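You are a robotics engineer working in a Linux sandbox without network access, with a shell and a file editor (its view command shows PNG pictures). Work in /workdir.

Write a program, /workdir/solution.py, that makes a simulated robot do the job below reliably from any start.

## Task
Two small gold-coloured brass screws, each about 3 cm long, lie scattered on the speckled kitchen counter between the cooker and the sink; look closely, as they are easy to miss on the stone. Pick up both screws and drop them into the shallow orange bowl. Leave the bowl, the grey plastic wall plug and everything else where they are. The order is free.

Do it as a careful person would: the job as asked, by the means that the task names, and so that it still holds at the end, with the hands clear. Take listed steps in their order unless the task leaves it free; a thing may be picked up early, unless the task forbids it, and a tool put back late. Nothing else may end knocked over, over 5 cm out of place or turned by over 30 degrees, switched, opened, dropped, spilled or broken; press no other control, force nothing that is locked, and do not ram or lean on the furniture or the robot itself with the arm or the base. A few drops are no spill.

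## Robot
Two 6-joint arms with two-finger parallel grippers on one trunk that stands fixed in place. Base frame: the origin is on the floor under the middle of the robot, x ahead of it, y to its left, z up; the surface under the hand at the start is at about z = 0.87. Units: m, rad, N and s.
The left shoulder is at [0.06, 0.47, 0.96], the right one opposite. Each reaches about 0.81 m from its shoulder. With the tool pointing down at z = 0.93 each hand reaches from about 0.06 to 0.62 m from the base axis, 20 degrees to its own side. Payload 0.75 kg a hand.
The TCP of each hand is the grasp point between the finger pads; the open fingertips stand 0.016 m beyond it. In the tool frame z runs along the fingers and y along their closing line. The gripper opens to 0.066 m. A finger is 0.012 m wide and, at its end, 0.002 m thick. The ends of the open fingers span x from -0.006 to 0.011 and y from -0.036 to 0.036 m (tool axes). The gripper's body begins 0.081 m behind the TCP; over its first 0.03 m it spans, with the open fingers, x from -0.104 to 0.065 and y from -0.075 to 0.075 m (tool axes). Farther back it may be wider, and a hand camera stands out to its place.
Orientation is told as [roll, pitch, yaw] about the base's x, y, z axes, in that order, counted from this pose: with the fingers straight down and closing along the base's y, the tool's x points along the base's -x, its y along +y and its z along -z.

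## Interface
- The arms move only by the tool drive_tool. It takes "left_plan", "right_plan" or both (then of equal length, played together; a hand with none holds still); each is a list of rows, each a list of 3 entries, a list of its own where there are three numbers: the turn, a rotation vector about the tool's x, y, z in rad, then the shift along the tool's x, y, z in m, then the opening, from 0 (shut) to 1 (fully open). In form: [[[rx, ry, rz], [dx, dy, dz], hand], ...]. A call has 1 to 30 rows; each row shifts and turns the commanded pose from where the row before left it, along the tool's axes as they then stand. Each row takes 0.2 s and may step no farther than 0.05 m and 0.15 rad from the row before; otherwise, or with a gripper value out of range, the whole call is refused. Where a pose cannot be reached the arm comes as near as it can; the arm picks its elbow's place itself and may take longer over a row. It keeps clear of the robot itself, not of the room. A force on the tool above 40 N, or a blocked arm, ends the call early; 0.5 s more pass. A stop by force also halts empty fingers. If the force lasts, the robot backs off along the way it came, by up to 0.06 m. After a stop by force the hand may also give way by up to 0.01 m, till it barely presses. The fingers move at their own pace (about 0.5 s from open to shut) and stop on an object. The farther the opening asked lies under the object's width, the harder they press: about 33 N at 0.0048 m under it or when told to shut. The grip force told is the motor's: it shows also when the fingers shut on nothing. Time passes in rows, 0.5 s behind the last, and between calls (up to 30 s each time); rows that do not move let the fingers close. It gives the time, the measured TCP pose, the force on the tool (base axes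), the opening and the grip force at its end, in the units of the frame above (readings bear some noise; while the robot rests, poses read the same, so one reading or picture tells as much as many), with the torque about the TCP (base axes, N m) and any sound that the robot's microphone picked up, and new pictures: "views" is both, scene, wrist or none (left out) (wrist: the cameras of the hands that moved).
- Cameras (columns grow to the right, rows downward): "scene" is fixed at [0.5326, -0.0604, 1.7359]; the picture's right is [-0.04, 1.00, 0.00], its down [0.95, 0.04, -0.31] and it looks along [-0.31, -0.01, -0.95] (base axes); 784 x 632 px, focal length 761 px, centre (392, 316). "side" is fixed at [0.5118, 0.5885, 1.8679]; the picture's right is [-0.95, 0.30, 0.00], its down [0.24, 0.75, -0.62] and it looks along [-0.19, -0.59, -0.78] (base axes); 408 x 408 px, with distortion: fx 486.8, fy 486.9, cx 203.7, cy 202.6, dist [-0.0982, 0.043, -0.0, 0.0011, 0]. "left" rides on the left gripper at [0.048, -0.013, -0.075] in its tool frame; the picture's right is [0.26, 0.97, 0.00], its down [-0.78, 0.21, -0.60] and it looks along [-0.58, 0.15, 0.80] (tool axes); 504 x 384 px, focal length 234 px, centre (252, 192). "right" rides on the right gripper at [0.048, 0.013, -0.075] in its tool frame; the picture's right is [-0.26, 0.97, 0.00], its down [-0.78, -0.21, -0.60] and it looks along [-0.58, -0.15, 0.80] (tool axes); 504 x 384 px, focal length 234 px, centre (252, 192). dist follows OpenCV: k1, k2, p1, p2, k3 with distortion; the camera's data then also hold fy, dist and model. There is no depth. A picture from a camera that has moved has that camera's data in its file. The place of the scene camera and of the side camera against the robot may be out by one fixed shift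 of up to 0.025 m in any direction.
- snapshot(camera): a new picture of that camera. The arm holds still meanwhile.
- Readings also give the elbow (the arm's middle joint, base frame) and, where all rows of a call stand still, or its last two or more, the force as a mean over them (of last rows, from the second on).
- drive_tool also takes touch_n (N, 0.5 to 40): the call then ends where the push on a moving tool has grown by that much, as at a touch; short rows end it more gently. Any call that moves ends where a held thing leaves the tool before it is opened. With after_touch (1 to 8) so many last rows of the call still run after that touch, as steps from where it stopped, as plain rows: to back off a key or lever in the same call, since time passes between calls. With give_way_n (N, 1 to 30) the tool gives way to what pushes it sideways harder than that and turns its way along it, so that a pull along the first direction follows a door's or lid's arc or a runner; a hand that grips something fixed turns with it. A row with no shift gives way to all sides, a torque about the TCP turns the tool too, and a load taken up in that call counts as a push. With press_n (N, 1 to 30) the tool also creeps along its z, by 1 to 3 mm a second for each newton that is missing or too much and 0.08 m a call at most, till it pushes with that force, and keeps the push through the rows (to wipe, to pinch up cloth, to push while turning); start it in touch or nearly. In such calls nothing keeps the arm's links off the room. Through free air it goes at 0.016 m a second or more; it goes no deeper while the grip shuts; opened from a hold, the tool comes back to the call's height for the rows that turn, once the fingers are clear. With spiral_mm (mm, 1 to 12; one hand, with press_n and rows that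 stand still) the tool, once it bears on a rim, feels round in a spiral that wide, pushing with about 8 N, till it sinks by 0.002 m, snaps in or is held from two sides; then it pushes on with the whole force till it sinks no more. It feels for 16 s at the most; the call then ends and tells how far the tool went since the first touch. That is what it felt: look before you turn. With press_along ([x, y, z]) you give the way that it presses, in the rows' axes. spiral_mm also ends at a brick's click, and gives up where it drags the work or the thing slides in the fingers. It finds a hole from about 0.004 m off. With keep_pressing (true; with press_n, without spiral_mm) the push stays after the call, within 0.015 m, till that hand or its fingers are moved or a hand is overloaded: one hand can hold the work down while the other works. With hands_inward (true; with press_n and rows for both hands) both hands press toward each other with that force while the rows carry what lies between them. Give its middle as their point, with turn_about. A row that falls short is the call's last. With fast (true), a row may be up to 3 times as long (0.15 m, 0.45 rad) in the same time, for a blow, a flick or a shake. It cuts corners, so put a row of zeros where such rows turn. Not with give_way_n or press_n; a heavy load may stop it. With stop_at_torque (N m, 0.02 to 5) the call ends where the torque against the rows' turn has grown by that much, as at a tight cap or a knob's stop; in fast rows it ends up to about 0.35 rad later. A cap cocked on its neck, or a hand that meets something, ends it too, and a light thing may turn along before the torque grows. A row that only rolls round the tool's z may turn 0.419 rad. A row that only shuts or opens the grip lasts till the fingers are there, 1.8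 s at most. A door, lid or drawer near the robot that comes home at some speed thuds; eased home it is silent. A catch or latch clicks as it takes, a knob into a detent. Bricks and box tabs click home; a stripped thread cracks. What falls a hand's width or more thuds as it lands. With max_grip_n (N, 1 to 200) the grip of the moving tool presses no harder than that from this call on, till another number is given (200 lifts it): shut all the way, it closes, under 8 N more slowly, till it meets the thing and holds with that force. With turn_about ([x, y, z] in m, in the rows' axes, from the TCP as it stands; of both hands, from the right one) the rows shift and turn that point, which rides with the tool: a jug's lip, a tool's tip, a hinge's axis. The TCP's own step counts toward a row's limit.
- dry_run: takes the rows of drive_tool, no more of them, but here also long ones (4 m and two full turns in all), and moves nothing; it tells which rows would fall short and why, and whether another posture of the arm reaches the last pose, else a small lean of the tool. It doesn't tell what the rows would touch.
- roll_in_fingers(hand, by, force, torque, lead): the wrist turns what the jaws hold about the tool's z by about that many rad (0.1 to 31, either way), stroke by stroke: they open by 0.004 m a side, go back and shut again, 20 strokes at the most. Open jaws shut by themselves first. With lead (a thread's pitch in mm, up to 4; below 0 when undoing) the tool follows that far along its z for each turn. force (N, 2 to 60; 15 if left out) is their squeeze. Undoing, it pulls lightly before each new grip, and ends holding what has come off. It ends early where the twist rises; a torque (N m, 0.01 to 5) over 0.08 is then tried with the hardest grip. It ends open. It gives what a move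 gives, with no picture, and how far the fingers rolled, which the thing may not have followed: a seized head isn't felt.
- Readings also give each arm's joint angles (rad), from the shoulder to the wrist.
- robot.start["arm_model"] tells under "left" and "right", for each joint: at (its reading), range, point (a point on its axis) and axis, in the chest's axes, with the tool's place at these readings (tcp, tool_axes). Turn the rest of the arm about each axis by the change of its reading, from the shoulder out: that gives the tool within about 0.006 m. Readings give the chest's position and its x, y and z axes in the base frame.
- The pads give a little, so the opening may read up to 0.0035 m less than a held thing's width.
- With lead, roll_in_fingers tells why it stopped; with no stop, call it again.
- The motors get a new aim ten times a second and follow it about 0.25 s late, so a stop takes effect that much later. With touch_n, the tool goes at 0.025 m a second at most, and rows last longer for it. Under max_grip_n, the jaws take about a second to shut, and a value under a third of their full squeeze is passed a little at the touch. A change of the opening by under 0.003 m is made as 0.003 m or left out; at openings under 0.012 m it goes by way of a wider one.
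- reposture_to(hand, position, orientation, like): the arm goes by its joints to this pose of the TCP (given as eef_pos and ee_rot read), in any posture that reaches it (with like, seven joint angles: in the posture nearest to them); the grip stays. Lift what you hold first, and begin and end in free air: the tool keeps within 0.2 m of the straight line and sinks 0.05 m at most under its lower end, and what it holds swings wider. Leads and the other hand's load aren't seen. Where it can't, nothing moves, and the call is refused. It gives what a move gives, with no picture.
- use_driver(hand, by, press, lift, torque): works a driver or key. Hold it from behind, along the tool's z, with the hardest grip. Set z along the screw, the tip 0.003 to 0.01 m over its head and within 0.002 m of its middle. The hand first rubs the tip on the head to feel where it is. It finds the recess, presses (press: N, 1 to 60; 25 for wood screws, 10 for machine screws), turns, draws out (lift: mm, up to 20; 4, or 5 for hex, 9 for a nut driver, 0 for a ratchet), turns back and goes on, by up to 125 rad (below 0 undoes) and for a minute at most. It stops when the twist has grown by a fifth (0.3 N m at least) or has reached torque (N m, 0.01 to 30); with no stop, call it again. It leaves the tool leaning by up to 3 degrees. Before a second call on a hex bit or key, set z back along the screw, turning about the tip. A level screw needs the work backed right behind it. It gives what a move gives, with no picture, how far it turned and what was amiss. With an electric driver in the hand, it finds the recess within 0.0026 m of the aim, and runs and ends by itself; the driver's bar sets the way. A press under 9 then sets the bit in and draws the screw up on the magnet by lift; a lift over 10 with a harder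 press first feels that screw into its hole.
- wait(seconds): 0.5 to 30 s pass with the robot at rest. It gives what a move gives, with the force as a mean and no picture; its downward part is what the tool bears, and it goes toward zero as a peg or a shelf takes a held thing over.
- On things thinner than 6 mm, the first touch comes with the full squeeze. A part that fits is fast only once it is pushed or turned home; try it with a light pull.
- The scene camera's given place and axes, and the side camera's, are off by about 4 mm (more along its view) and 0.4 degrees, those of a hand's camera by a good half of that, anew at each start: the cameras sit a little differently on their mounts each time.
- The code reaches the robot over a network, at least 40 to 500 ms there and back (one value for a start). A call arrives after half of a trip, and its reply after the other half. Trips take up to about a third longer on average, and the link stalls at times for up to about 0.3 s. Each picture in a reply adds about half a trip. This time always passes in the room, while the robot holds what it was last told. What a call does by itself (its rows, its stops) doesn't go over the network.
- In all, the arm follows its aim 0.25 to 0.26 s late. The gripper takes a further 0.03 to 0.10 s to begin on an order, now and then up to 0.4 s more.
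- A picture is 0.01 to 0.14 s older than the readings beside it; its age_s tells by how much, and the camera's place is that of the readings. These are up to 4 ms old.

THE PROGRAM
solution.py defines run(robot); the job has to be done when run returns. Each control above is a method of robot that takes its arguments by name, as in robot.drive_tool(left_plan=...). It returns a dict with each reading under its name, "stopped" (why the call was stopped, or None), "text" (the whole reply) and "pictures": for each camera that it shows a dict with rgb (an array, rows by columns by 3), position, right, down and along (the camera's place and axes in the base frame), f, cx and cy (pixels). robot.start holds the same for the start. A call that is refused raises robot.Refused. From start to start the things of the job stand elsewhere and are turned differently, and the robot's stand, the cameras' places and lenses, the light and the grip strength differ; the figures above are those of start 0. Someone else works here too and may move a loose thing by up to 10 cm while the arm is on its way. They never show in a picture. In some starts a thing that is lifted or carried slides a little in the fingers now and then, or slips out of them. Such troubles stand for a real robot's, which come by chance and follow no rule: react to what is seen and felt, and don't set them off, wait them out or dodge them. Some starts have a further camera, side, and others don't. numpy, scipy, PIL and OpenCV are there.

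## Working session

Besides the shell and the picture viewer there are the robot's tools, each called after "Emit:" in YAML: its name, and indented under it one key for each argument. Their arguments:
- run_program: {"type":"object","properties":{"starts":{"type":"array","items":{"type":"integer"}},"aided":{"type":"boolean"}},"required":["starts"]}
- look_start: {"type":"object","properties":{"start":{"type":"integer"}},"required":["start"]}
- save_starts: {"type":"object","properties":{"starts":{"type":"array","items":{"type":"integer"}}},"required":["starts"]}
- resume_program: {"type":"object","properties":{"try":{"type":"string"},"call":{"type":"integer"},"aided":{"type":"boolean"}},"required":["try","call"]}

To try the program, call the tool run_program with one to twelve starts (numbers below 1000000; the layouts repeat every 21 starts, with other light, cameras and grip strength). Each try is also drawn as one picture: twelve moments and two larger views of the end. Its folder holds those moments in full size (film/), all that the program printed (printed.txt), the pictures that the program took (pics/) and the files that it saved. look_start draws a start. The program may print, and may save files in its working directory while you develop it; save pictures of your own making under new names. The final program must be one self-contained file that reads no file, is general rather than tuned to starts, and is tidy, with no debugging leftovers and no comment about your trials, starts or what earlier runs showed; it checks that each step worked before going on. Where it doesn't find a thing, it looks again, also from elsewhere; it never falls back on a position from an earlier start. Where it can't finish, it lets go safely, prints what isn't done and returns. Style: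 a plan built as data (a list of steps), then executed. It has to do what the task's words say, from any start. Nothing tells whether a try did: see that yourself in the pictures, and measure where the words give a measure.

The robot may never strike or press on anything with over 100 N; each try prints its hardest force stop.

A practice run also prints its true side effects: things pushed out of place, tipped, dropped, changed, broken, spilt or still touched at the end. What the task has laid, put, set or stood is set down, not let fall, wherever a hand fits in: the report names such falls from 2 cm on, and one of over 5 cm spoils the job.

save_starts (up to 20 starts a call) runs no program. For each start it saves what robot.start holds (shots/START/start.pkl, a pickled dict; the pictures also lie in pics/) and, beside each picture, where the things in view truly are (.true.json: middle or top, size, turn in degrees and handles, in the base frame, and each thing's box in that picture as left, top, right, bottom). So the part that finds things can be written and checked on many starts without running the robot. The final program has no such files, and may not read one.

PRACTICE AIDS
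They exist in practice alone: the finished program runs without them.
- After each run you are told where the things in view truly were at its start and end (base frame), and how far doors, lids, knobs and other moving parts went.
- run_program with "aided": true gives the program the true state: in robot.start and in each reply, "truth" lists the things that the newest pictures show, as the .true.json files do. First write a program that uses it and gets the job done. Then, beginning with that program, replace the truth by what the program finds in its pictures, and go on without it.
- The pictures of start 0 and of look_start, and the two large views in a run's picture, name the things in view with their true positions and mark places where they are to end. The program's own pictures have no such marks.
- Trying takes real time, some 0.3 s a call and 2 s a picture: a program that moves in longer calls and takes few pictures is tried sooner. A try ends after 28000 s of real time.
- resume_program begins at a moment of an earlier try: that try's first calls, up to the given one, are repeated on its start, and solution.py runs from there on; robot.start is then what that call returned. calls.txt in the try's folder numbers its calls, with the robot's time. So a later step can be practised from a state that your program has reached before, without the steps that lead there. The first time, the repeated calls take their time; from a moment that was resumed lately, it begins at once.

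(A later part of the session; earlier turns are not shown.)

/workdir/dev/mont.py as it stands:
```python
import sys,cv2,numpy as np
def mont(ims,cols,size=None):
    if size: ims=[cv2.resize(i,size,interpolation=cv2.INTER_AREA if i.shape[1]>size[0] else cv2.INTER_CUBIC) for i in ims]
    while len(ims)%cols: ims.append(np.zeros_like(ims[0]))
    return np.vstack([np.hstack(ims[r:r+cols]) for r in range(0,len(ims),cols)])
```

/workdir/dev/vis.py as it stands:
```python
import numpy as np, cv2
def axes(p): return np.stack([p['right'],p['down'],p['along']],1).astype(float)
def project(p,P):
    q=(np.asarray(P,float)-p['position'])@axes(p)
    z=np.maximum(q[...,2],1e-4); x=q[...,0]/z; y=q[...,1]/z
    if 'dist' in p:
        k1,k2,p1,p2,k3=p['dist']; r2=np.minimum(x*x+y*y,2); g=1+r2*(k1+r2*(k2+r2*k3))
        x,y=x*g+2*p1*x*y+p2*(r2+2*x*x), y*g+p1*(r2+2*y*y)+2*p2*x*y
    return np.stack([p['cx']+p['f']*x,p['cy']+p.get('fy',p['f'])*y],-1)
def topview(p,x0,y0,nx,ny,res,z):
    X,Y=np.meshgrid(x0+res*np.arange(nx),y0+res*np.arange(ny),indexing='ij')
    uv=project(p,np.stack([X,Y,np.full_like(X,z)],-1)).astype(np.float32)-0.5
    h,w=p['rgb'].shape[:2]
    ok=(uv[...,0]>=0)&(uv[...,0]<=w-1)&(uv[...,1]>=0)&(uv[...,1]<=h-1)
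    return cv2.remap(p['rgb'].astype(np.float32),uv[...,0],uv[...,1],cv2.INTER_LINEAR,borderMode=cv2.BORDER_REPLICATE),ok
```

View /workdir/dev/m0.png

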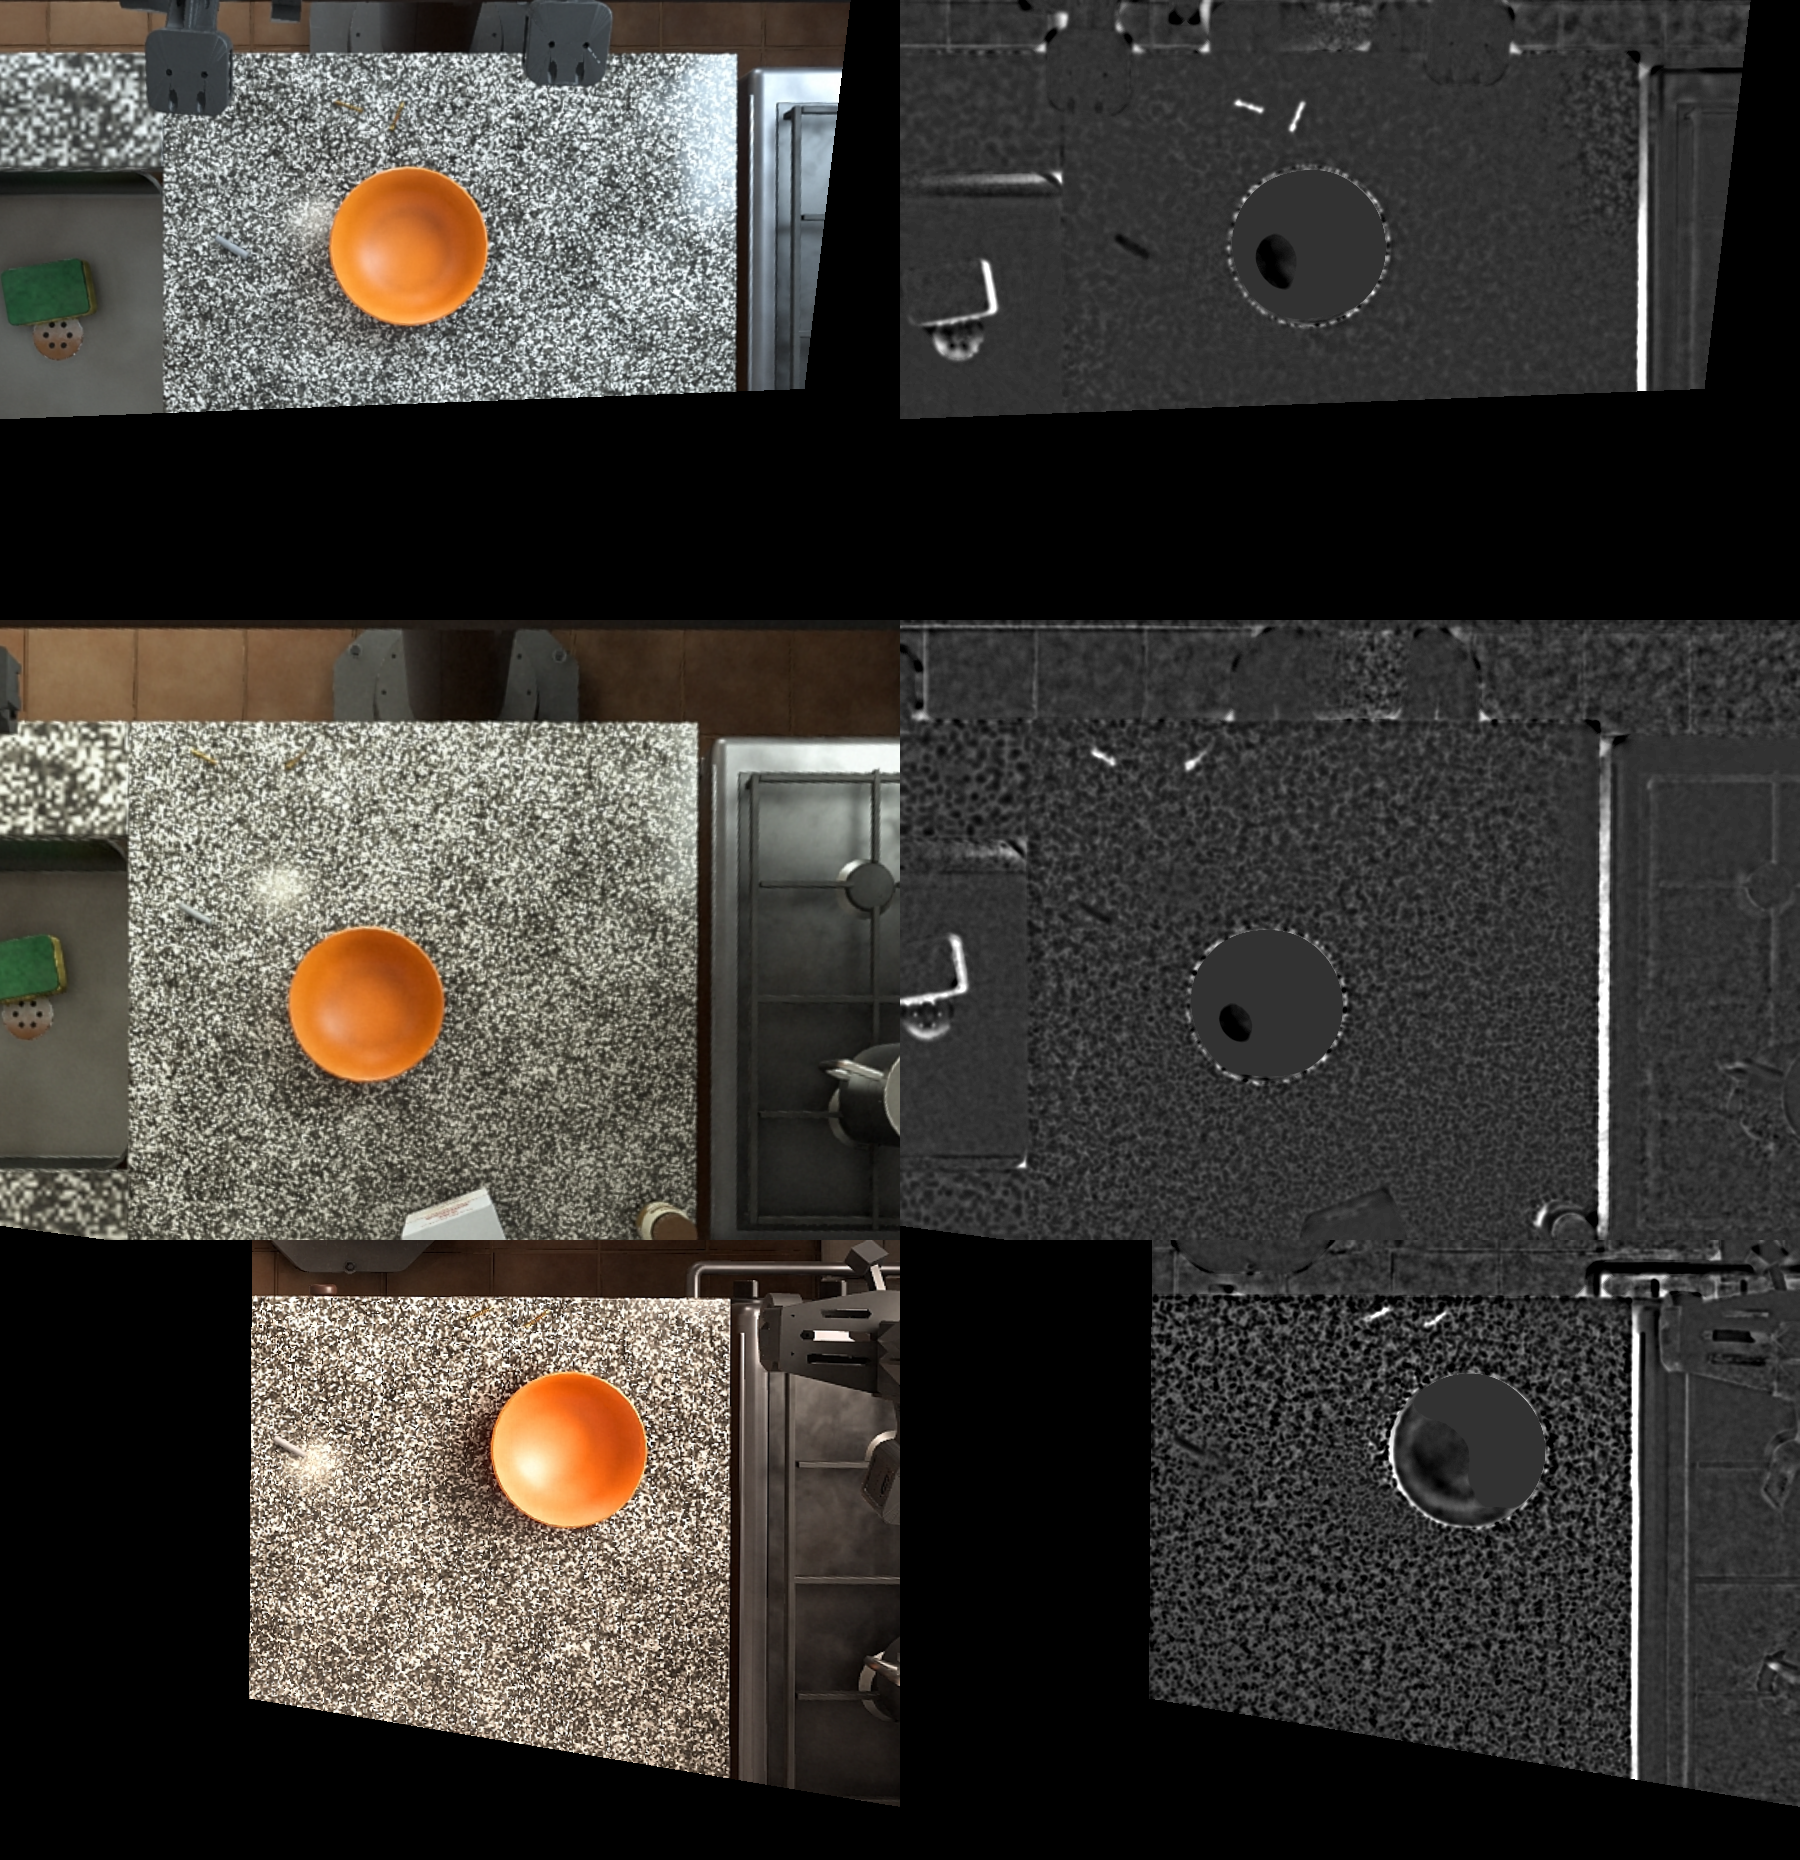

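```bash
cd /workdir; cat >> dev/vis.py <<'E'

def blur(a,s): return cv2.GaussianBlur(a,(0,0),s)
def stone_mask(m,ok,res):
    k=0.001/res
    g=m.mean(2)
    mean=blur(g,4*k)
    d=blur(g,0.7*k)-blur(g,2.5*k)
    rough=cv2.medianBlur(np.clip(np.abs(d)/(mean+15)*1000,0,255).astype(np.uint8),int(15*k)|1)/1000.
    sm=blur(m,3*k)
    sat=(sm.max(2)-sm.min(2))/(sm.max(2)+15)
    return (rough>0.012)&(sat<0.42)&ok, rough, sat
def gold_map(m,ok,res):
    k=0.001/res
    stone,_,_=stone_mask(m,ok,res)
    b=blur(m,0.8*k)
    g=b.mean(2); y=(b[...,0]+b[...,1])/2-b[...,2]
    bins=(g/16).astype(int)
    lv=[i for i in range(16) if (stone&(bins==i)).sum()>50]
    if len(lv)<2: return np.zeros_like(g),stone
    y=y-np.interp(g,[16*i+8 for i in lv],[np.median(y[stone&(bins==i)]) for i in lv]).astype(np.float32)
    y-= (cv2.medianBlur(np.clip(y*2+128,0,255).astype(np.uint8),int(21*k)|1).astype(np.float32)-128)/2
    return y/(blur(g,8*k)+30),stone
def bar(angle,res,cu,cv,hl,hw,n):
    r=np.arange(-n,n+1)*res; X,Y=np.meshgrid(r,r,indexing='ij')
    u=X*np.cos(angle)+Y*np.sin(angle)-cu; v=-X*np.sin(angle)+Y*np.cos(angle)-cv
    k=np.clip((hl-np.abs(u))/res+.5,0,1)*np.clip((hw-np.abs(v))/res+.5,0,1)
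    return (k/k.sum()).astype(np.float32)
def find_screws(p,z=0.872,x0=0.15,y0=-0.55,nx=700,ny=1100,res=0.001,top=6):
    m,ok=topview(p,x0,y0,nx,ny,res,z)
    gold,stone=gold_map(m,ok,res)
    near=cv2.blur(stone.astype(np.float32),(25,25))>0.5
    sm=blur(gold,1.5)*near
    pk=(sm==cv2.dilate(sm,np.ones((9,9))))&(sm>0.03)
    idx=np.argwhere(pk); idx=idx[np.argsort(-sm[pk])][:150]
    out=[]
    A=np.arange(0,np.pi,np.pi/24)
    for i,j in idx:
        # local line search
        U=np.arange(-40,41); V=np.arange(-10,11)
        best=None
        for a in A:
            ii=(i+U[:,None]*np.cos(a)-V[None]*np.sin(a)).astype(np.float32); jj=(j+U[:,None]*np.sin(a)+V[None]*np.cos(a)).astype(np.float32)
            s=cv2.remap(gold,jj,ii,cv2.INTER_LINEAR)
            c=s[:,9:12].mean(1); run=np.convolve(c,np.ones(29)/29,'same')
            u=26+np.argmax(run[26:55])
            if best is None or run[u]>best[0]: best=(run[u],a,u,s,ii,jj)
        sc,a,u,s,ii,jj=best
        st=cv2.remap(stone.astype(np.float32),jj,ii,cv2.INTER_LINEAR)
        c=s[:,9:12].mean(1); body=slice(u-14,u+15)
        thirds=[c[u-14:u-4].mean(),c[u-5:u+5].mean(),c[u+5:u+15].mean()]
        flank=max(np.abs(s[body,2:6].mean()),np.abs(s[body,15:19].mean()))
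        ends=max(c[u-25:u-18].mean(),c[u+19:u+26].mean())
        stn=min(st[body,:4].mean(),st[body,-4:].mean())
        out.append(dict(xy=np.array([x0+res*ii[u,10],y0+res*jj[u,10]]),a=a,sc=sc,mn=min(thirds),flank=flank,ends=ends,stn=stn,score=(sc+min(thirds))/2-flank-0.5*max(ends,0)))
    out.sort(key=lambda o:-o['score']*(o['stn']>0.5))
    keep=[]
    for o in out:
        if all(np.linalg.norm(o['xy']-q['xy'])>0.018 for q in keep): keep.append(o)
    return keep[:top],m,gold,stone
E
cat > dev/t2.py <<'E'
import sys,time; sys.path.insert(0,'dev')
from mont import *; from vis import *
import json,pickle
ims=[]
for i in range(40):
    s=pickle.load(open(f'shots/{i}/start.pkl','rb'))
    t=json.load(open(f'shots/{i}/pics/000_scene.true.json'))
    T=[x for x in t['things'] if x['name']=='wood screw']
    t0=time.time()
    c,m,g,st=find_screws(s['pictures']['scene'])
    line=f'{i} {time.time()-t0:.1f}s '
    for o in c[:4]:
        d=min((o['xy']-x['centre'][:2] for x in T),key=np.linalg.norm)
        line+=f"| {'T' if np.linalg.norm(d)<.035 else 'F'} {o['score']:.3f} st{o['stn']:.1f} "+(f"{d[0]*1e3:.0f},{d[1]*1e3:.0f} " if np.linalg.norm(d)<.035 else f"{o['xy'].round(2)}")
    print(line)
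    if i in (4,17,20,28,29,32): ims.append(np.dstack([st*90,np.clip(g*1000+30,0,255),np.clip(g*1000+30,0,255)]).astype(np.uint8))
cv2.imwrite('dev/m0.png',mont(ims,2,(880,560)))
E
python3 dev/t2.py
```

```text
0 0.5s | T 0.210 st1.0 -13,2 | T 0.202 st1.0 -13,3 | F 0.140 st0.7 [ 0.5  -0.36]| F 0.085 st0.6 [ 0.21 -0.14]
1 0.4s | F 0.207 st1.0 [ 0.55 -0.32]| T 0.112 st1.0 10,1 | T 0.112 st1.0 8,1 | F 0.042 st1.0 [0.32 0.01]
2 0.5s | T 0.223 st1.0 -6,-17 | T 0.180 st1.0 -4,-17 | F 0.112 st0.6 [0.27 0.29]| F 0.065 st0.8 [ 0.52 -0.39]
3 0.5s | T 0.240 st1.0 -3,16 | T 0.228 st1.0 -1,16 | F 0.092 st0.7 [0.2 0.2]| F 0.086 st1.0 [0.24 0.2 ]
4 0.5s | T 0.183 st1.0 -16,15 | F 0.139 st0.7 [ 0.53 -0.39]| F 0.106 st0.6 [ 0.56 -0.39]| F 0.102 st1.0 [ 0.58 -0.43]
5 0.5s | T 0.174 st1.0 -6,-5 | T 0.165 st1.0 -7,-6 | F 0.119 st1.0 [0.25 0.2 ]| F 0.106 st0.6 [ 0.25 -0.54]
6 0.5s | F 0.160 st0.9 [ 0.5  -0.37]| T 0.160 st1.0 11,-5 | T 0.114 st1.0 11,-8 | F 0.100 st0.8 [ 0.52 -0.36]
7 0.5s | T 0.205 st1.0 4,-19 | T 0.163 st1.0 4,-17 | F 0.077 st1.0 [0.77 0.26]| F 0.059 st1.0 [0.64 0.45]
8 0.5s | T 0.190 st1.0 -7,-15 | T 0.185 st1.0 -7,-13 | F 0.124 st1.0 [ 0.4  -0.43]| F 0.108 st1.0 [0.76 0.21]
9 0.5s | T 0.276 st1.0 6,1 | T 0.203 st1.0 7,3 | F 0.104 st1.0 [ 0.49 -0.34]| F 0.087 st0.6 [ 0.54 -0.34]
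10 0.5s | T 0.225 st1.0 2,-6 | T 0.180 st1.0 2,-6 | F 0.102 st1.0 [0.78 0.18]| F 0.098 st0.7 [0.26 0.15]
11 0.5s | T 0.159 st1.0 -3,8 | F 0.130 st0.6 [0.77 0.24]| T 0.129 st1.0 -2,9 | F 0.036 st1.0 [0.35 0.35]
12 0.4s | T 0.278 st1.0 15,-16 | T 0.262 st1.0 15,-16 | F 0.161 st0.8 [ 0.54 -0.34]| F 0.050 st1.0 [ 0.55 -0.39]
13 0.5s | T 0.206 st1.0 -16,-7 | T 0.194 st1.0 -17,-7 | F 0.044 st1.0 [0.41 0.45]| F 0.040 st0.8 [0.44 0.33]
14 0.5s | T 0.184 st1.0 -15,-3 | T 0.125 st1.0 -17,3 | F 0.065 st1.0 [0.75 0.17]| F 0.062 st0.7 [0.78 0.2 ]
15 0.5s | T 0.187 st1.0 16,-7 | T 0.182 st1.0 17,-8 | F 0.131 st0.8 [ 0.54 -0.39]| F 0.063 st0.7 [0.29 0.38]
16 0.5s | T 0.242 st1.0 13,9 | T 0.191 st1.0 13,8 | F 0.167 st1.0 [ 0.52 -0.35]| F 0.063 st1.0 [ 0.55 -0.38]
17 0.5s | T 0.158 st1.0 -8,-2 | T 0.121 st1.0 -8,-1 | F 0.040 st1.0 [0.24 0.47]| F 0.036 st1.0 [0.37 0.34]
18 0.5s | T 0.166 st1.0 12,4 | F 0.143 st1.0 [ 0.48 -0.35]| T 0.123 st1.0 12,4 | F 0.107 st1.0 [0.25 0.25]
19 0.5s | T 0.204 st1.0 -10,9 | T 0.199 st1.0 -8,10 | F 0.138 st1.0 [ 0.54 -0.34]| F 0.104 st0.9 [ 0.53 -0.32]
20 0.5s | T 0.151 st1.0 6,-5 | T 0.146 st1.0 6,-4 | F 0.142 st0.9 [ 0.43 -0.39]| F 0.120 st1.0 [ 0.42 -0.42]
21 0.5s | T 0.197 st1.0 11,-14 | T 0.189 st1.0 11,-12 | F 0.119 st1.0 [ 0.28 -0.4 ]| F 0.115 st1.0 [ 0.22 -0.27]
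22 0.5s | T 0.198 st1.0 8,-9 | T 0.181 st1.0 8,-8 | F 0.070 st0.9 [ 0.27 -0.  ]| F 0.068 st1.0 [0.33 0.35]
23 0.5s | T 0.209 st1.0 9,-9 | T 0.163 st1.0 9,-10 | F 0.133 st0.9 [ 0.51 -0.35]| F 0.131 st0.6 [ 0.55 -0.37]
24 0.4s | T 0.265 st1.0 6,-5 | T 0.237 st1.0 6,-4 | F 0.054 st0.8 [ 0.23 -0.26]| F 0.053 st0.8 [ 0.48 -0.34]
25 0.5s | T 0.176 st1.0 16,-1 | F 0.120 st0.9 [ 0.56 -0.4 ]| T 0.119 st1.0 17,0 | F 0.090 st0.7 [ 0.58 -0.39]
26 0.5s | T 0.167 st1.0 12,-22 | T 0.150 st1.0 12,-20 | F 0.081 st1.0 [0.27 0.04]| F 0.068 st1.0 [ 0.5  -0.36]
27 0.5s | F 0.199 st1.0 [ 0.48 -0.36]| T 0.141 st1.0 -13,10 | F 0.111 st1.0 [ 0.5  -0.35]| F 0.086 st0.9 [ 0.53 -0.41]
28 0.5s | T 0.147 st1.0 -10,-9 | F 0.076 st1.0 [0.75 0.27]| T 0.065 st1.0 -11,-11 | F 0.041 st1.0 [0.4  0.38]
29 0.5s | T 0.191 st1.0 -13,-2 | T 0.179 st1.0 -12,-3 | F 0.044 st0.9 [0.77 0.28]| F 0.041 st0.8 [0.74 0.25]
30 0.5s | T 0.280 st1.0 4,0 | T 0.147 st1.0 5,0 | F 0.130 st0.6 [ 0.25 -0.52]| F 0.109 st0.8 [ 0.45 -0.36]
31 0.5s | T 0.196 st1.0 -12,0 | T 0.122 st1.0 -9,1 | F 0.114 st1.0 [ 0.41 -0.39]| F 0.079 st1.0 [0.76 0.18]
32 0.5s | F 0.209 st1.0 [ 0.49 -0.38]| T 0.149 st1.0 3,-20 | T 0.131 st1.0 -0,-23 | F 0.060 st0.7 [ 0.57 -0.42]
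33 0.5s | T 0.277 st1.0 -13,3 | T 0.214 st1.0 -12,4 | F 0.148 st1.0 [ 0.42 -0.36]| F 0.134 st1.0 [ 0.41 -0.39]
34 0.5s | T 0.233 st1.0 -10,-1 | T 0.210 st1.0 -12,-1 | F 0.048 st1.0 [ 0.28 -0.04]| F 0.047 st0.9 [0.81 0.05]
35 0.5s | T 0.195 st1.0 14,10 | T 0.164 st1.0 13,13 | F 0.137 st0.9 [ 0.52 -0.39]| F 0.055 st1.0 [ 0.3  -0.53]
36 0.5s | T 0.196 st1.0 2,8 | T 0.159 st1.0 3,8 | F 0.133 st0.9 [0.24 0.26]| F 0.106 st1.0 [ 0.5  -0.39]
37 0.5s | T 0.212 st1.0 8,1 | T 0.158 st1.0 7,0 | F 0.120 st1.0 [ 0.56 -0.38]| F 0.035 st0.5 [ 0.23 -0.28]
38 0.5s | T 0.204 st1.0 13,12 | T 0.189 st1.0 14,12 | F 0.081 st0.6 [ 0.46 -0.33]| F 0.053 st0.9 [ 0.42 -0.36]
39 0.5s | T 0.163 st1.0 -5,10 | T 0.142 st1.0 -3,10 | F 0.101 st1.0 [ 0.54 -0.37]| F 0.098 st1.0 [ 0.5  -0.33]
```

View /workdir/dev/m0.png

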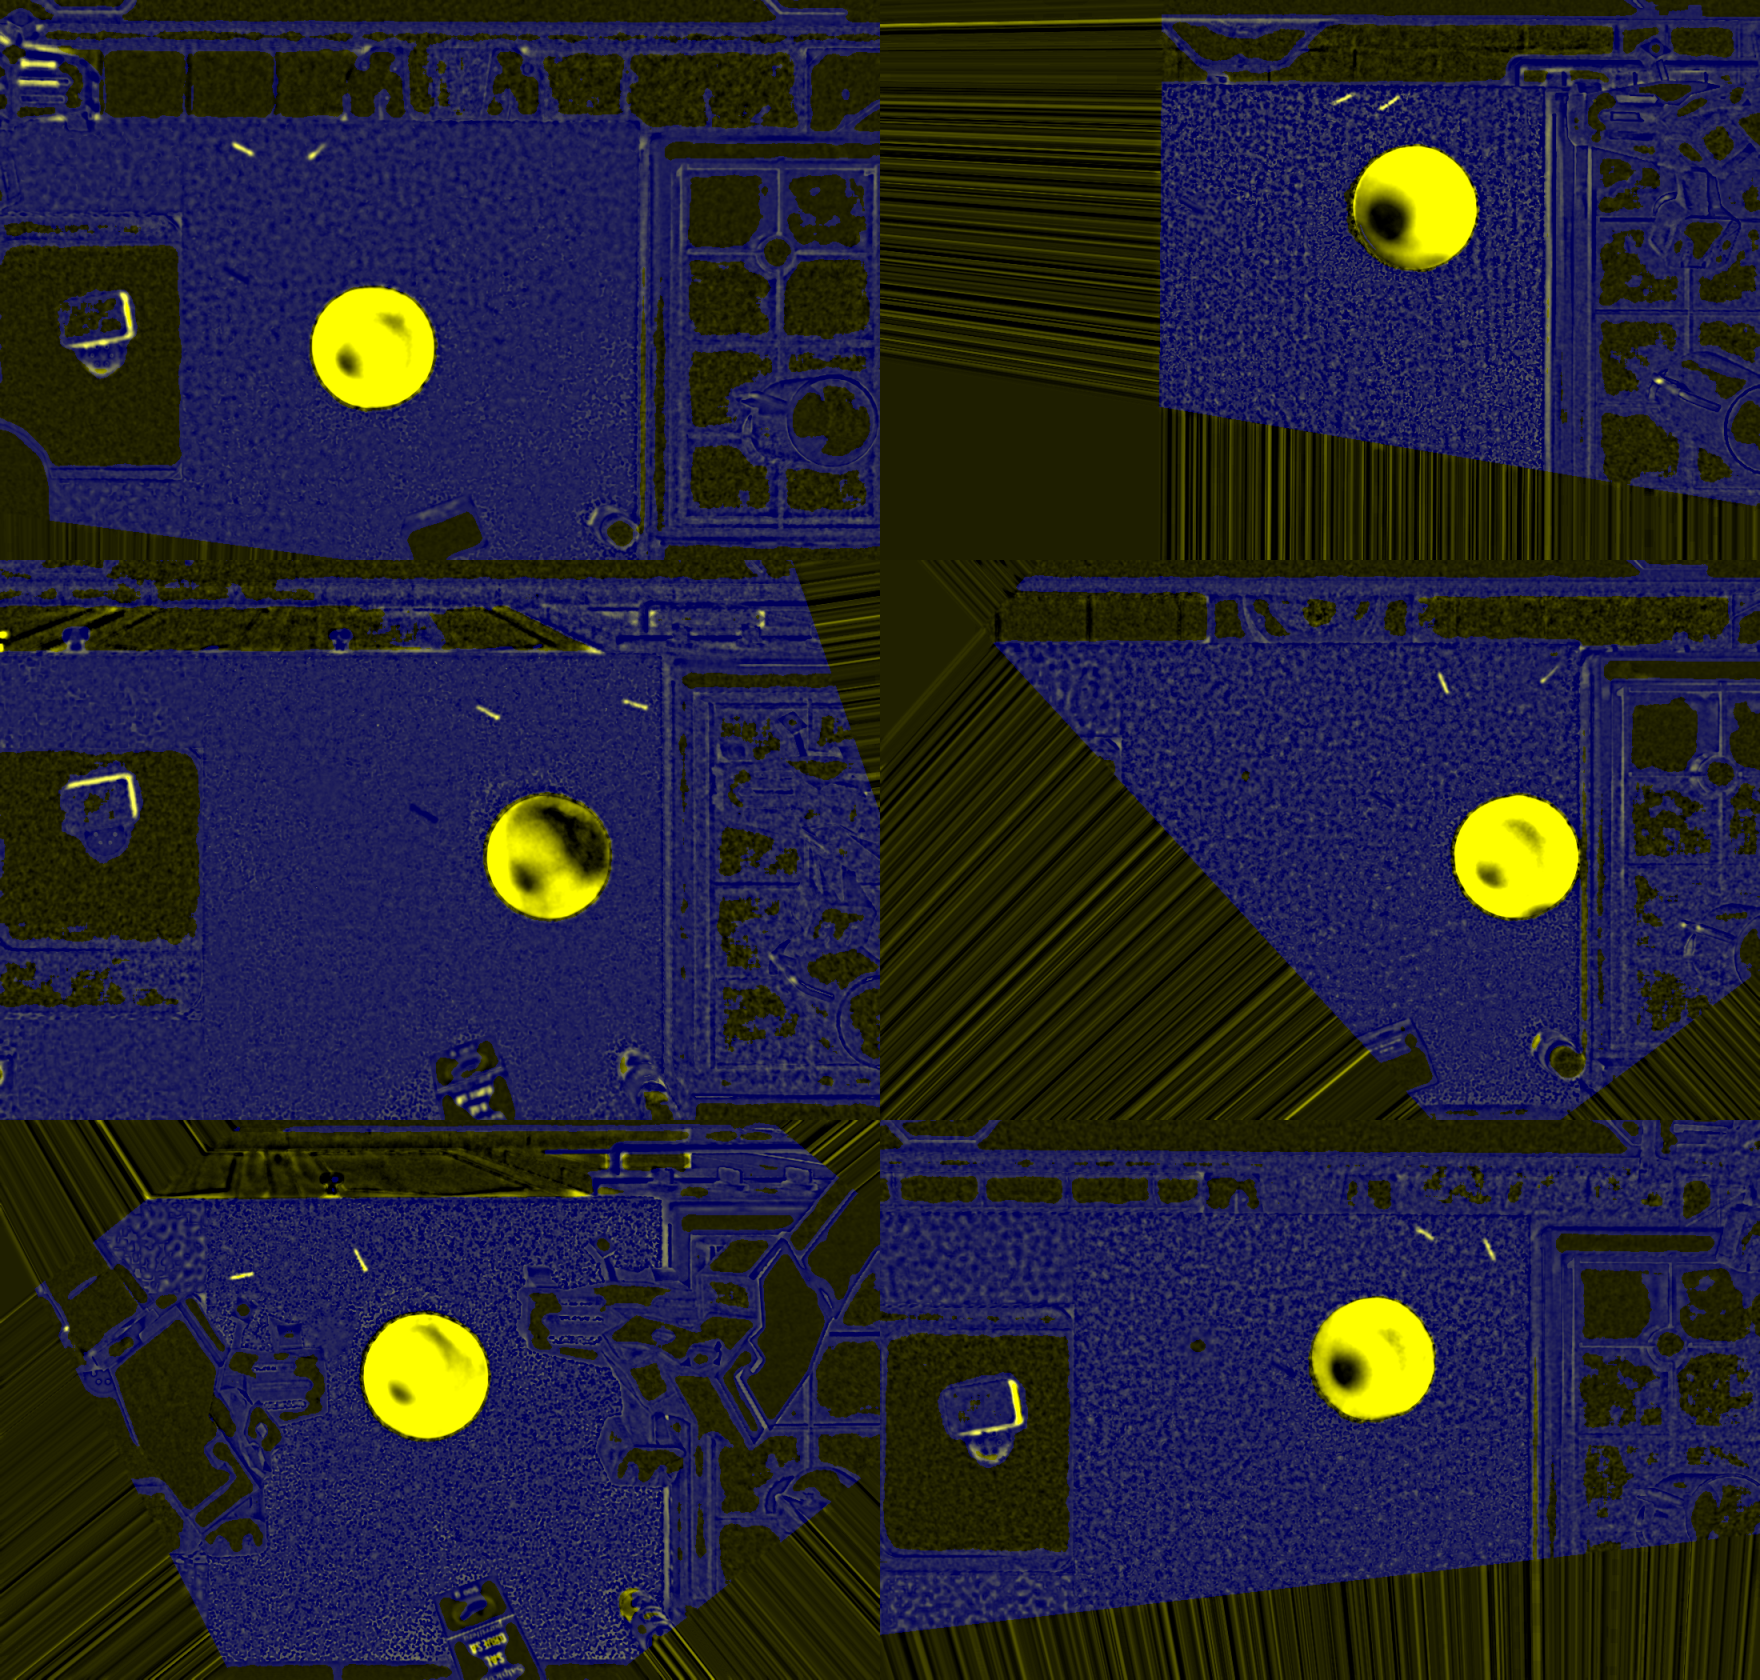

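```bash
cd /workdir; cat > solution.py <<'E'
import numpy as np, pickle
from scipy.spatial.transform import Rotation as Rot
R0=np.diag([-1.,1,-1])
LOG=[]
def pose(r,h): return np.array(r[h+'_eef_pos']), Rot.from_euler('xyz',r[h+'_ee_rot']).as_matrix()@R0
def rows(p,R,p1,R1,hand,step=0.03,turn=0.12):
    rv=Rot.from_matrix(R.T@R1).as_rotvec()
    n=max(1,int(np.ceil(max(np.linalg.norm(p1-p)/step,np.linalg.norm(rv)/turn))))
    out=[]
    for i in range(n):
        Ri=R@Rot.from_rotvec(rv*i/n).as_matrix()
        out.append([(rv/n).tolist(),(Ri.T@(p1-p)/n).tolist(),hand])
    return out
def run(robot):
    h='right'
    r=robot.start
    T=[t for t in r['truth'] if t['name']=='wood screw']
    print(r['truth'])
    t=T[1]
    p,R=pose(r,h)
    def go(p1,R1,hand,views='wrist',extra=0,**kw):
        nonlocal p,R,r
        pl=rows(p,R,np.array(p1),R1,hand)+[[[0,0,0],[0,0,0],hand]]*extra
        r=robot.drive_tool(**{h+'_plan':pl},views=views,**kw)
        p,R=np.array(p1),R1
        q,Q=pose(r,h)
        print('t',r['time'],'cmd',p.round(4),'err mm',((q-p)*1e3).round(1),'deg',np.degrees(Rot.from_matrix(Q@R.T).as_rotvec()).round(2),'F',r[h+'_wrist_force'],'w',r[h+'_width'],r[h+'_grasp_force'],r['stopped'])
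        LOG.append(dict(r))
    yaw=np.radians((t['yaw']+90+90)%180-90)
    G=Rot.from_euler('z',yaw).as_matrix()@R0
    c=np.array(t['centre'])
    go([c[0],c[1],1.0],G,1.0,'both')
    print(r['text'])
    go([c[0],c[1],1.0],G,1.0,'none')
    go([c[0],c[1],1.0],G,0.4,'wrist',3)
    go([c[0],c[1],0.95],G,0.4)
    go([c[0],c[1],0.92],G,0.4)
    go([c[0],c[1],0.92],G,0.0,'wrist',3)
    go([c[0],c[1],0.92],G,0.4,'wrist',3)
    for d in [1,2,3,4,6,8,6,4,3,2,1,0,-2,-4,0]:
        go([c[0]+d*1e-3,c[1],0.92],G,0.4,'none')
    for d in [1,2,3,4,6,8,6,4,3,2,1,0,-2,-4,0]:
        go([c[0],c[1]+d*1e-3,0.92],G,0.4,'none')
    for d in [2,4,6,8,10,12,14,16]:
        go([c[0],c[1],0.92-d*1e-3],G,0.4,'none')
    go([c[0],c[1],0.904],G,0.4,'both')
    go([c[0],c[1],0.87],G,0.4,'both',touch_n=4)
    print(r['text'])
    p,R=pose(r,h)
    go(p,R,0.0,'wrist',4)
    print(r['text'])
    go(p+[0,0,0.05],R,0.0,'both')
    print(r['text'])
    pickle.dump([dict(robot.start)]+LOG,open('log.pkl','wb'))
E
```

```text
(no output)
```

Emit:
run_program:
  starts: [0]
  aided: true

```text
start 0: the program ran to its end; ended at 60 s after 49 calls; force stops 0; side effects: spare wood screw is still touched; picture: runs/003_start0/film.png
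truly, at the start (base frame, m): wood screw middle [0.329, -0.055, 0.873], turned -113.0 degrees; bowl middle [0.463, -0.044, 0.896], turned 13.0 degrees; wood screw middle [0.319, -0.104, 0.873], turned -19.0 degrees; wall plug middle [0.46, -0.22, 0.873], turned -30.0 degrees
truly, at the end (base frame, m): wood screw middle [0.329, -0.055, 0.873], turned -113.0 degrees; bowl middle [0.463, -0.044, 0.896], turned 13.0 degrees; wood screw middle [0.323, -0.108, 0.908], turned -20.0 degrees; wall plug middle [0.46, -0.22, 0.873], turned -30.0 degrees; sponge middle [0.5, -0.46, 0.729]
truly, parts that move: pot cupboard door turns from 0 (shut) to 95 (open) degrees: 0 at the start, 0 to 0 on the way, 0 at the end
839]
right_eef_pos: [0.3206, -0.1023, 0.8901]
right_ee_rot: [-0.007, -0.015, 1.232]
right_wrist_force: [-2.5, -3.9, -1.5]
right_ft_torque: [0.36, -0.21, 0.01]
right_width: 0.026
right_grasp_force: 0.1
right_joint angles: [0.955, 0.407, 0.0, 1.583, -0.002, 1.136, -0.278]
right_elbow: [0.1601, -0.3279, 1.2119]
right joints allow a turn about the tool's z of: [3.316, -2.793]
chest position: [0.0, 0.0001, 0.9599]
chest axes: [[1.0, 0.0, 0.0], [0.0, 1.0, -0.0001], [0.0, 0.0001, 1.0]]
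stopped in row 2 (right hand): the force on the tool changed by as much as was asked; the commanded pose now lies on the row's line, as far along as the tool got
t 58.3 cmd [ 0.3206 -0.1023  0.8901] err mm [-1.4 -2.1  0.5] deg [-0.65  0.41  0.  ] F [-3.5, -5.7, 0.4] w 0.0055 33.1 None
time: 58.3
left_eef_pos: [0.2869, 0.0484, 1.107]
left_ee_rot: [0.014, 0.007, 0.0]
left_wrist_force: [-0.8, -0.2, -0.9]
left_mean force: [-0.79, 0.83, -0.8]
left_ft_torque: [-0.06, -0.03, 0.0]
left_width: 0.066
left_grasp_force: 0.0
left_joint angles: [1.079, 0.552, 0.0, 0.599, 0.0, 2.007, 1.075]
left_elbow: [0.1581, 0.2868, 1.1839]
right_eef_pos: [0.3192, -0.1044, 0.8906]
right_ee_rot: [-0.004, -0.002, 1.232]
right_wrist_force: [-3.5, -5.7, 0.4]
right_mean force: [-3.65, -6.08, -0.18]
right_ft_torque: [0.31, -0.11, 0.01]
right_width: 0.0055
right_grasp_force: 33.1
right_joint angles: [0.955, 0.407, 0.0, 1.581, -0.003, 1.15, -0.278]
right_elbow: [0.1601, -0.3279, 1.2119]
right joints allow a turn about the tool's z of: [3.316, -2.793]
chest position: [0.0, 0.0, 0.9599]
chest axes: [[1.0, 0.0, 0.0], [0.0, 1.0, 0.0], [0.0, 0.0, 1.0]]
t 59.6 cmd [ 0.3206 -0.1023  0.9401] err mm [ -2.3  -3.3 -15.4] deg [-2.24  1.75  0.34] F [0.4, 0.4, -8.4] w 0.0055 33.3 None
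time: 59.6
left_eef_pos: [0.2869, 0.0485, 1.107]
left_ee_rot: [0.014, 0.007, 0.0]
left_wrist_force: [0.6, 0.4, -0.5]
left_ft_torque: [-0.08, -0.03, -0.02]
left_width: 0.066
left_grasp_force: 0.1
left_joint angles: [1.079, 0.552, 0.0, 0.599, 0.0, 2.007, 1.075]
left_elbow: [0.1581, 0.2868, 1.1839]
right_eef_pos: [0.3183, -0.1056, 0.9247]
right_ee_rot: [0.009, 0.032, 1.238]
right_wrist_force: [0.4, 0.4, -8.4]
right_ft_torque: [0.2, -0.27, 0.0]
right_width: 0.0055
right_grasp_force: 33.3
right_joint angles: [0.955, 0.384, 0.0, 1.497, -0.002, 1.293, -0.283]
right_elbow: [0.1569, -0.333, 1.2161]
right joints allow a turn about the tool's z of: [3.316, -2.793]
chest position: [0.0, 0.0, 0.9599]
chest axes: [[1.0, 0.0, 0.0], [0.0, 1.0, 0.0], [0.0, 0.0, 1.0]]
```

```bash
cd /workdir; ls runs/003_start0 runs/003_start0/pics; grep -E '^t ' runs/003_start0/printed.txt | cut -c1-170; head -5 runs/003_start0/calls.txt | cut -c1-300
```

```text
runs/003_start0:
calls.txt
film
film.png
log.pkl
pics
printed.txt
solution.py

runs/003_start0/pics:
000_left.json
000_left.png
000_right.json
000_right.png
000_scene.json
000_scene.png
000_side.json
000_side.png
001_right.json
001_right.png
001_scene.json
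001_scene.png
003_right.json
003_right.png
004_right.json
004_right.png
005_right.json
005_right.png
007_right.json
007_right.png
008_right.json
008_right.png
055_right.json
055_right.png
055_scene.json
055_scene.png
056_right.json
056_right.png
056_scene.json
056_scene.png
057_right.json
057_right.png
058_right.json
058_right.png
058_scene.json
058_scene.png
t 2.9 cmd [ 0.319 -0.104  1.   ] err mm [-0.8 -2.9  5.4] deg [ 0.28 -0.4  -0.53] F [-7.0, -10.4, -1.2] w 0.066 0.2 None
t 4.2 cmd [ 0.319 -0.104  1.   ] err mm [-0.9 -2.4  3.6] deg [ 0.12 -0.16 -0.3 ] F [-10.0, -12.6, -4.6] w 0.066 0.0 None
t 6.1 cmd [ 0.319 -0.104  1.   ] err mm [-0.7 -2.1  3.8] deg [ 0.23 -0.2  -0.3 ] F [-6.6, -11.7, -4.3] w 0.026 0.1 None
t 7.5 cmd [ 0.319 -0.104  0.95 ] err mm [ 0.1 -0.1  8. ] deg [ 0.49 -0.35 -0.18] F [2.2, 1.9, 6.3] w 0.026 0.0 None
t 8.7 cmd [ 0.319 -0.104  0.92 ] err mm [0.5 1.4 8.2] deg [ 0.48 -0.35 -0.3 ] F [1.9, 1.2, 6.5] w 0.026 0.1 None
t 10.8 cmd [ 0.319 -0.104  0.92 ] err mm [0.6 1.5 5.7] deg [ 0.66 -0.53 -0.3 ] F [2.3, 2.1, 6.3] w 0.0 26.2 None
t 12.8 cmd [ 0.319 -0.104  0.92 ] err mm [0.2 0.8 5.2] deg [ 0.47 -0.4  -0.3 ] F [2.3, 2.6, 5.2] w 0.026 0.1 None
t 13.9 cmd [ 0.32  -0.104  0.92 ] err mm [-0.9  0.7  4.9] deg [ 0.36 -0.37 -0.3 ] F [-2.4, -1.8, 3.4] w 0.026 0.1 None
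t 15.0 cmd [ 0.321 -0.104  0.92 ] err mm [-1.8  0.6  4.7] deg [ 0.36 -0.37 -0.3 ] F [-4.9, -5.1, 2.0] w 0.026 0.0 None
t 16.1 cmd [ 0.322 -0.104  0.92 ] err mm [-2.   0.   4.6] deg [ 0.36 -0.37 -0.3 ] F [-8.4, -10.6, 0.0] w 0.026 0.0 None
t 17.2 cmd [ 0.323 -0.104  0.92 ] err mm [-2.9  0.1  4.6] deg [ 0.36 -0.37 -0.3 ] F [-7.7, -9.6, -0.8] w 0.026 0.0 None
t 18.2 cmd [ 0.325 -0.104  0.92 ] err mm [-2.4 -0.7  3.1] deg [ 0.3  -0.35 -0.3 ] F [-11.4, -14.1, -2.3] w 0.026 0.0 None
t 19.2 cmd [ 0.327 -0.104  0.92 ] err mm [-1.9 -0.5  3.3] deg [ 0.3  -0.35 -0.3 ] F [-11.4, -13.4, -2.5] w 0.026 0.1 None
t 20.3 cmd [ 0.325 -0.104  0.92 ] err mm [ 0.2 -0.6  3.4] deg [ 0.3  -0.35 -0.3 ] F [-6.5, -9.7, -2.4] w 0.026 0.0 None
t 21.3 cmd [ 0.323 -0.104  0.92 ] err mm [ 2.  -0.4  3.4] deg [ 0.3  -0.35 -0.3 ] F [0.8, -1.5, 1.4] w 0.026 0.1 None
t 22.4 cmd [ 0.322 -0.104  0.92 ] err mm [1.9 0.4 3.1] deg [ 0.21 -0.26 -0.3 ] F [2.0, 3.6, 3.9] w 0.026 0.0 None
t 23.4 cmd [ 0.321 -0.104  0.92 ] err mm [2.  0.9 2.9] deg [ 0.21 -0.26 -0.3 ] F [2.8, 3.6, 3.3] w 0.026 0.2 None
t 24.4 cmd [ 0.32  -0.104  0.92 ] err mm [1.9 0.1 1.7] deg [ 0.07 -0.15 -0.3 ] F [4.8, 7.1, 3.8] w 0.026 0.1 None
t 25.5 cmd [ 0.319 -0.104  0.92 ] err mm [1.6 0.6 0.9] deg [-0.04 -0.11 -0.3 ] F [6.3, 7.4, 4.0] w 0.026 0.0 None
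t 26.5 cmd [ 0.317 -0.104  0.92 ] err mm [ 1.7  0.5 -0.3] deg [-0.11  0.04 -0.3 ] F [5.4, 8.1, 2.4] w 0.026 0.0 None
t 27.5 cmd [ 0.315 -0.104  0.92 ] err mm [ 1.5 -0.4 -3. ] deg [-0.38  0.13 -0.3 ] F [8.2, 11.2, 2.5] w 0.026 0.1 None
t 28.6 cmd [ 0.319 -0.104  0.92 ] err mm [-2.2 -0.7 -3.1] deg [-0.38  0.13 -0.3 ] F [-4.7, -4.3, -3.6] w 0.026 0.0 None
t 29.6 cmd [ 0.319 -0.103  0.92 ] err mm [-1.5 -1.5 -2.3] deg [-0.27  0.09 -0.3 ] F [-6.4, -8.5, -3.1] w 0.026 0.0 None
t 30.6 cmd [ 0.319 -0.102  0.92 ] err mm [-0.9 -1.  -0.7] deg [-0.15 -0.07 -0.3 ] F [-7.6, -10.1, -4.2] w 0.026 0.0 None
t 31.6 cmd [ 0.319 -0.101  0.92 ] err mm [-0.2 -1.3  0.3] deg [ 0.07 -0.15 -0.3 ] F [-6.7, -11.4, -2.4] w 0.026 0.0 None
t 32.6 cmd [ 0.319 -0.1    0.92 ] err mm [ 0.  -1.9  0.8] deg [ 0.07 -0.15 -0.3 ] F [-9.2, -12.9, -3.0] w 0.026 0.1 None
t 33.7 cmd [ 0.319 -0.098  0.92 ] err mm [ 0.  -2.   3.1] deg [ 0.32 -0.29 -0.3 ] F [-9.2, -15.3, -2.9] w 0.026 0.0 None
t 34.8 cmd [ 0.319 -0.096  0.92 ] err mm [-0.1 -2.   3.5] deg [ 0.32 -0.29 -0.3 ] F [-8.8, -14.5, -3.3] w 0.026 0.1 None
t 35.8 cmd [ 0.319 -0.098  0.92 ] err mm [-0.2  0.5  3.9] deg [ 0.32 -0.29 -0.3 ] F [0.3, 0.9, 2.7] w 0.026 0.0 None
t 36.8 cmd [ 0.319 -0.1    0.92 ] err mm [-0.7  1.4  2.5] deg [ 0.18 -0.18 -0.3 ] F [3.4, 7.2, 4.5] w 0.026 0.0 None
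t 37.8 cmd [ 0.319 -0.101  0.92 ] err mm [-0.5  1.3  1.3] deg [-0.04 -0.11 -0.3 ] F [4.3, 8.5, 4.7] w 0.026 0.0 None
t 38.9 cmd [ 0.319 -0.102  0.92 ] err mm [-0.4  0.9 -0.7] deg [-0.15 -0.07 -0.3 ] F [5.2, 8.9, 2.0] w 0.026 0.0 None
t 39.9 cmd [ 0.319 -0.103  0.92 ] err mm [-0.6  1.4 -1.3] deg [-0.16  0.06 -0.3 ] F [5.9, 8.7, 3.3] w 0.026 0.0 None
t 40.9 cmd [ 0.319 -0.104  0.92 ] err mm [-0.4  0.6 -2.8] deg [-0.38  0.13 -0.3 ] F [6.7, 11.2, 2.4] w 0.026 0.1 None
t 42.0 cmd [ 0.319 -0.106  0.92 ] err mm [-0.8  1.1 -4.4] deg [-0.61  0.33 -0.3 ] F [7.3, 12.7, 1.2] w 0.026 0.0 None
t 43.0 cmd [ 0.319 -0.108  0.92 ] err mm [-0.6  0.8 -6.4] deg [-0.83  0.41 -0.3 ] F [8.7, 14.0, 0.0] w 0.026 0.0 None
t 44.1 cmd [ 0.319 -0.104  0.92 ] err mm [-0.1 -2.6 -5.6] deg [-0.61  0.33 -0.3 ] F [-5.3, -7.9, -6.4] w 0.026 0.1 None
t 45.1 cmd [ 0.319 -0.104  0.918] err mm [ 0.1 -2.3 -3.3] deg [-0.5  0.3 -0.3] F [-0.6, -1.1, -1.7] w 0.026 0.0 None
t 46.1 cmd [ 0.319 -0.104  0.916] err mm [ 0.6 -1.5 -1.2] deg [-0.38  0.13 -0.3 ] F [2.1, -0.1, 0.8] w 0.026 0.1 None
t 47.2 cmd [ 0.319 -0.104  0.914] err mm [ 1.4 -0.5  0.7] deg [-0.04 -0.11 -0.3 ] F [3.7, 5.7, 4.5] w 0.026 0.0 None
t 48.2 cmd [ 0.319 -0.104  0.912] err mm [1.6 0.  2.5] deg [ 0.07 -0.15 -0.3 ] F [1.6, 1.5, 3.3] w 0.026 0.0 None
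t 49.3 cmd [ 0.319 -0.104  0.91 ] err mm [1.8 0.7 4.4] deg [ 0.2  -0.31 -0.3 ] F [4.2, 3.8, 4.5] w 0.026 0.0 None
t 50.3 cmd [ 0.319 -0.104  0.908] err mm [1.9 1.3 5.8] deg [ 0.45 -0.46 -0.3 ] F [3.0, 4.3, 6.3] w 0.026 0.1 None
t 51.4 cmd [ 0.319 -0.104  0.906] err mm [1.7 1.  5.7] deg [ 0.45 -0.46 -0.3 ] F [3.5, 3.3, 5.6] w 0.026 0.0 None
t 52.4 cmd [ 0.319 -0.104  0.904] err mm [1.5 0.8 6.1] deg [ 0.56 -0.5  -0.3 ] F [2.7, 2.1, 5.6] w 0.026 0.0 None
t 53.4 cmd [ 0.319 -0.104  0.904] err mm [1.4 0.7 5.7] deg [ 0.56 -0.5  -0.3 ] F [1.6, 2.4, 5.4] w 0.026 0.2 None
t 56.0 cmd [ 0.319 -0.104  0.87 ] err mm [ 1.6  1.7 20.1] deg [ 0.68 -0.66 -0.41] F [-2.5, -3.9, -1.5] w 0.026 0.1 stopped in row 2 (right hand): the force on the tool ch
t 58.3 cmd [ 0.3206 -0.1023  0.8901] err mm [-1.4 -2.1  0.5] deg [-0.65  0.41  0.  ] F [-3.5, -5.7, 0.4] w 0.0055 33.1 None
t 59.6 cmd [ 0.3206 -0.1023  0.9401] err mm [ -2.3  -3.3 -15.4] deg [-2.24  1.75  0.34] F [0.4, 0.4, -8.4] w 0.0055 33.3 None
1 2.9 s drive_tool
2 4.2 s drive_tool
3 6.1 s drive_tool
4 7.5 s drive_tool
5 8.7 s drive_tool
```

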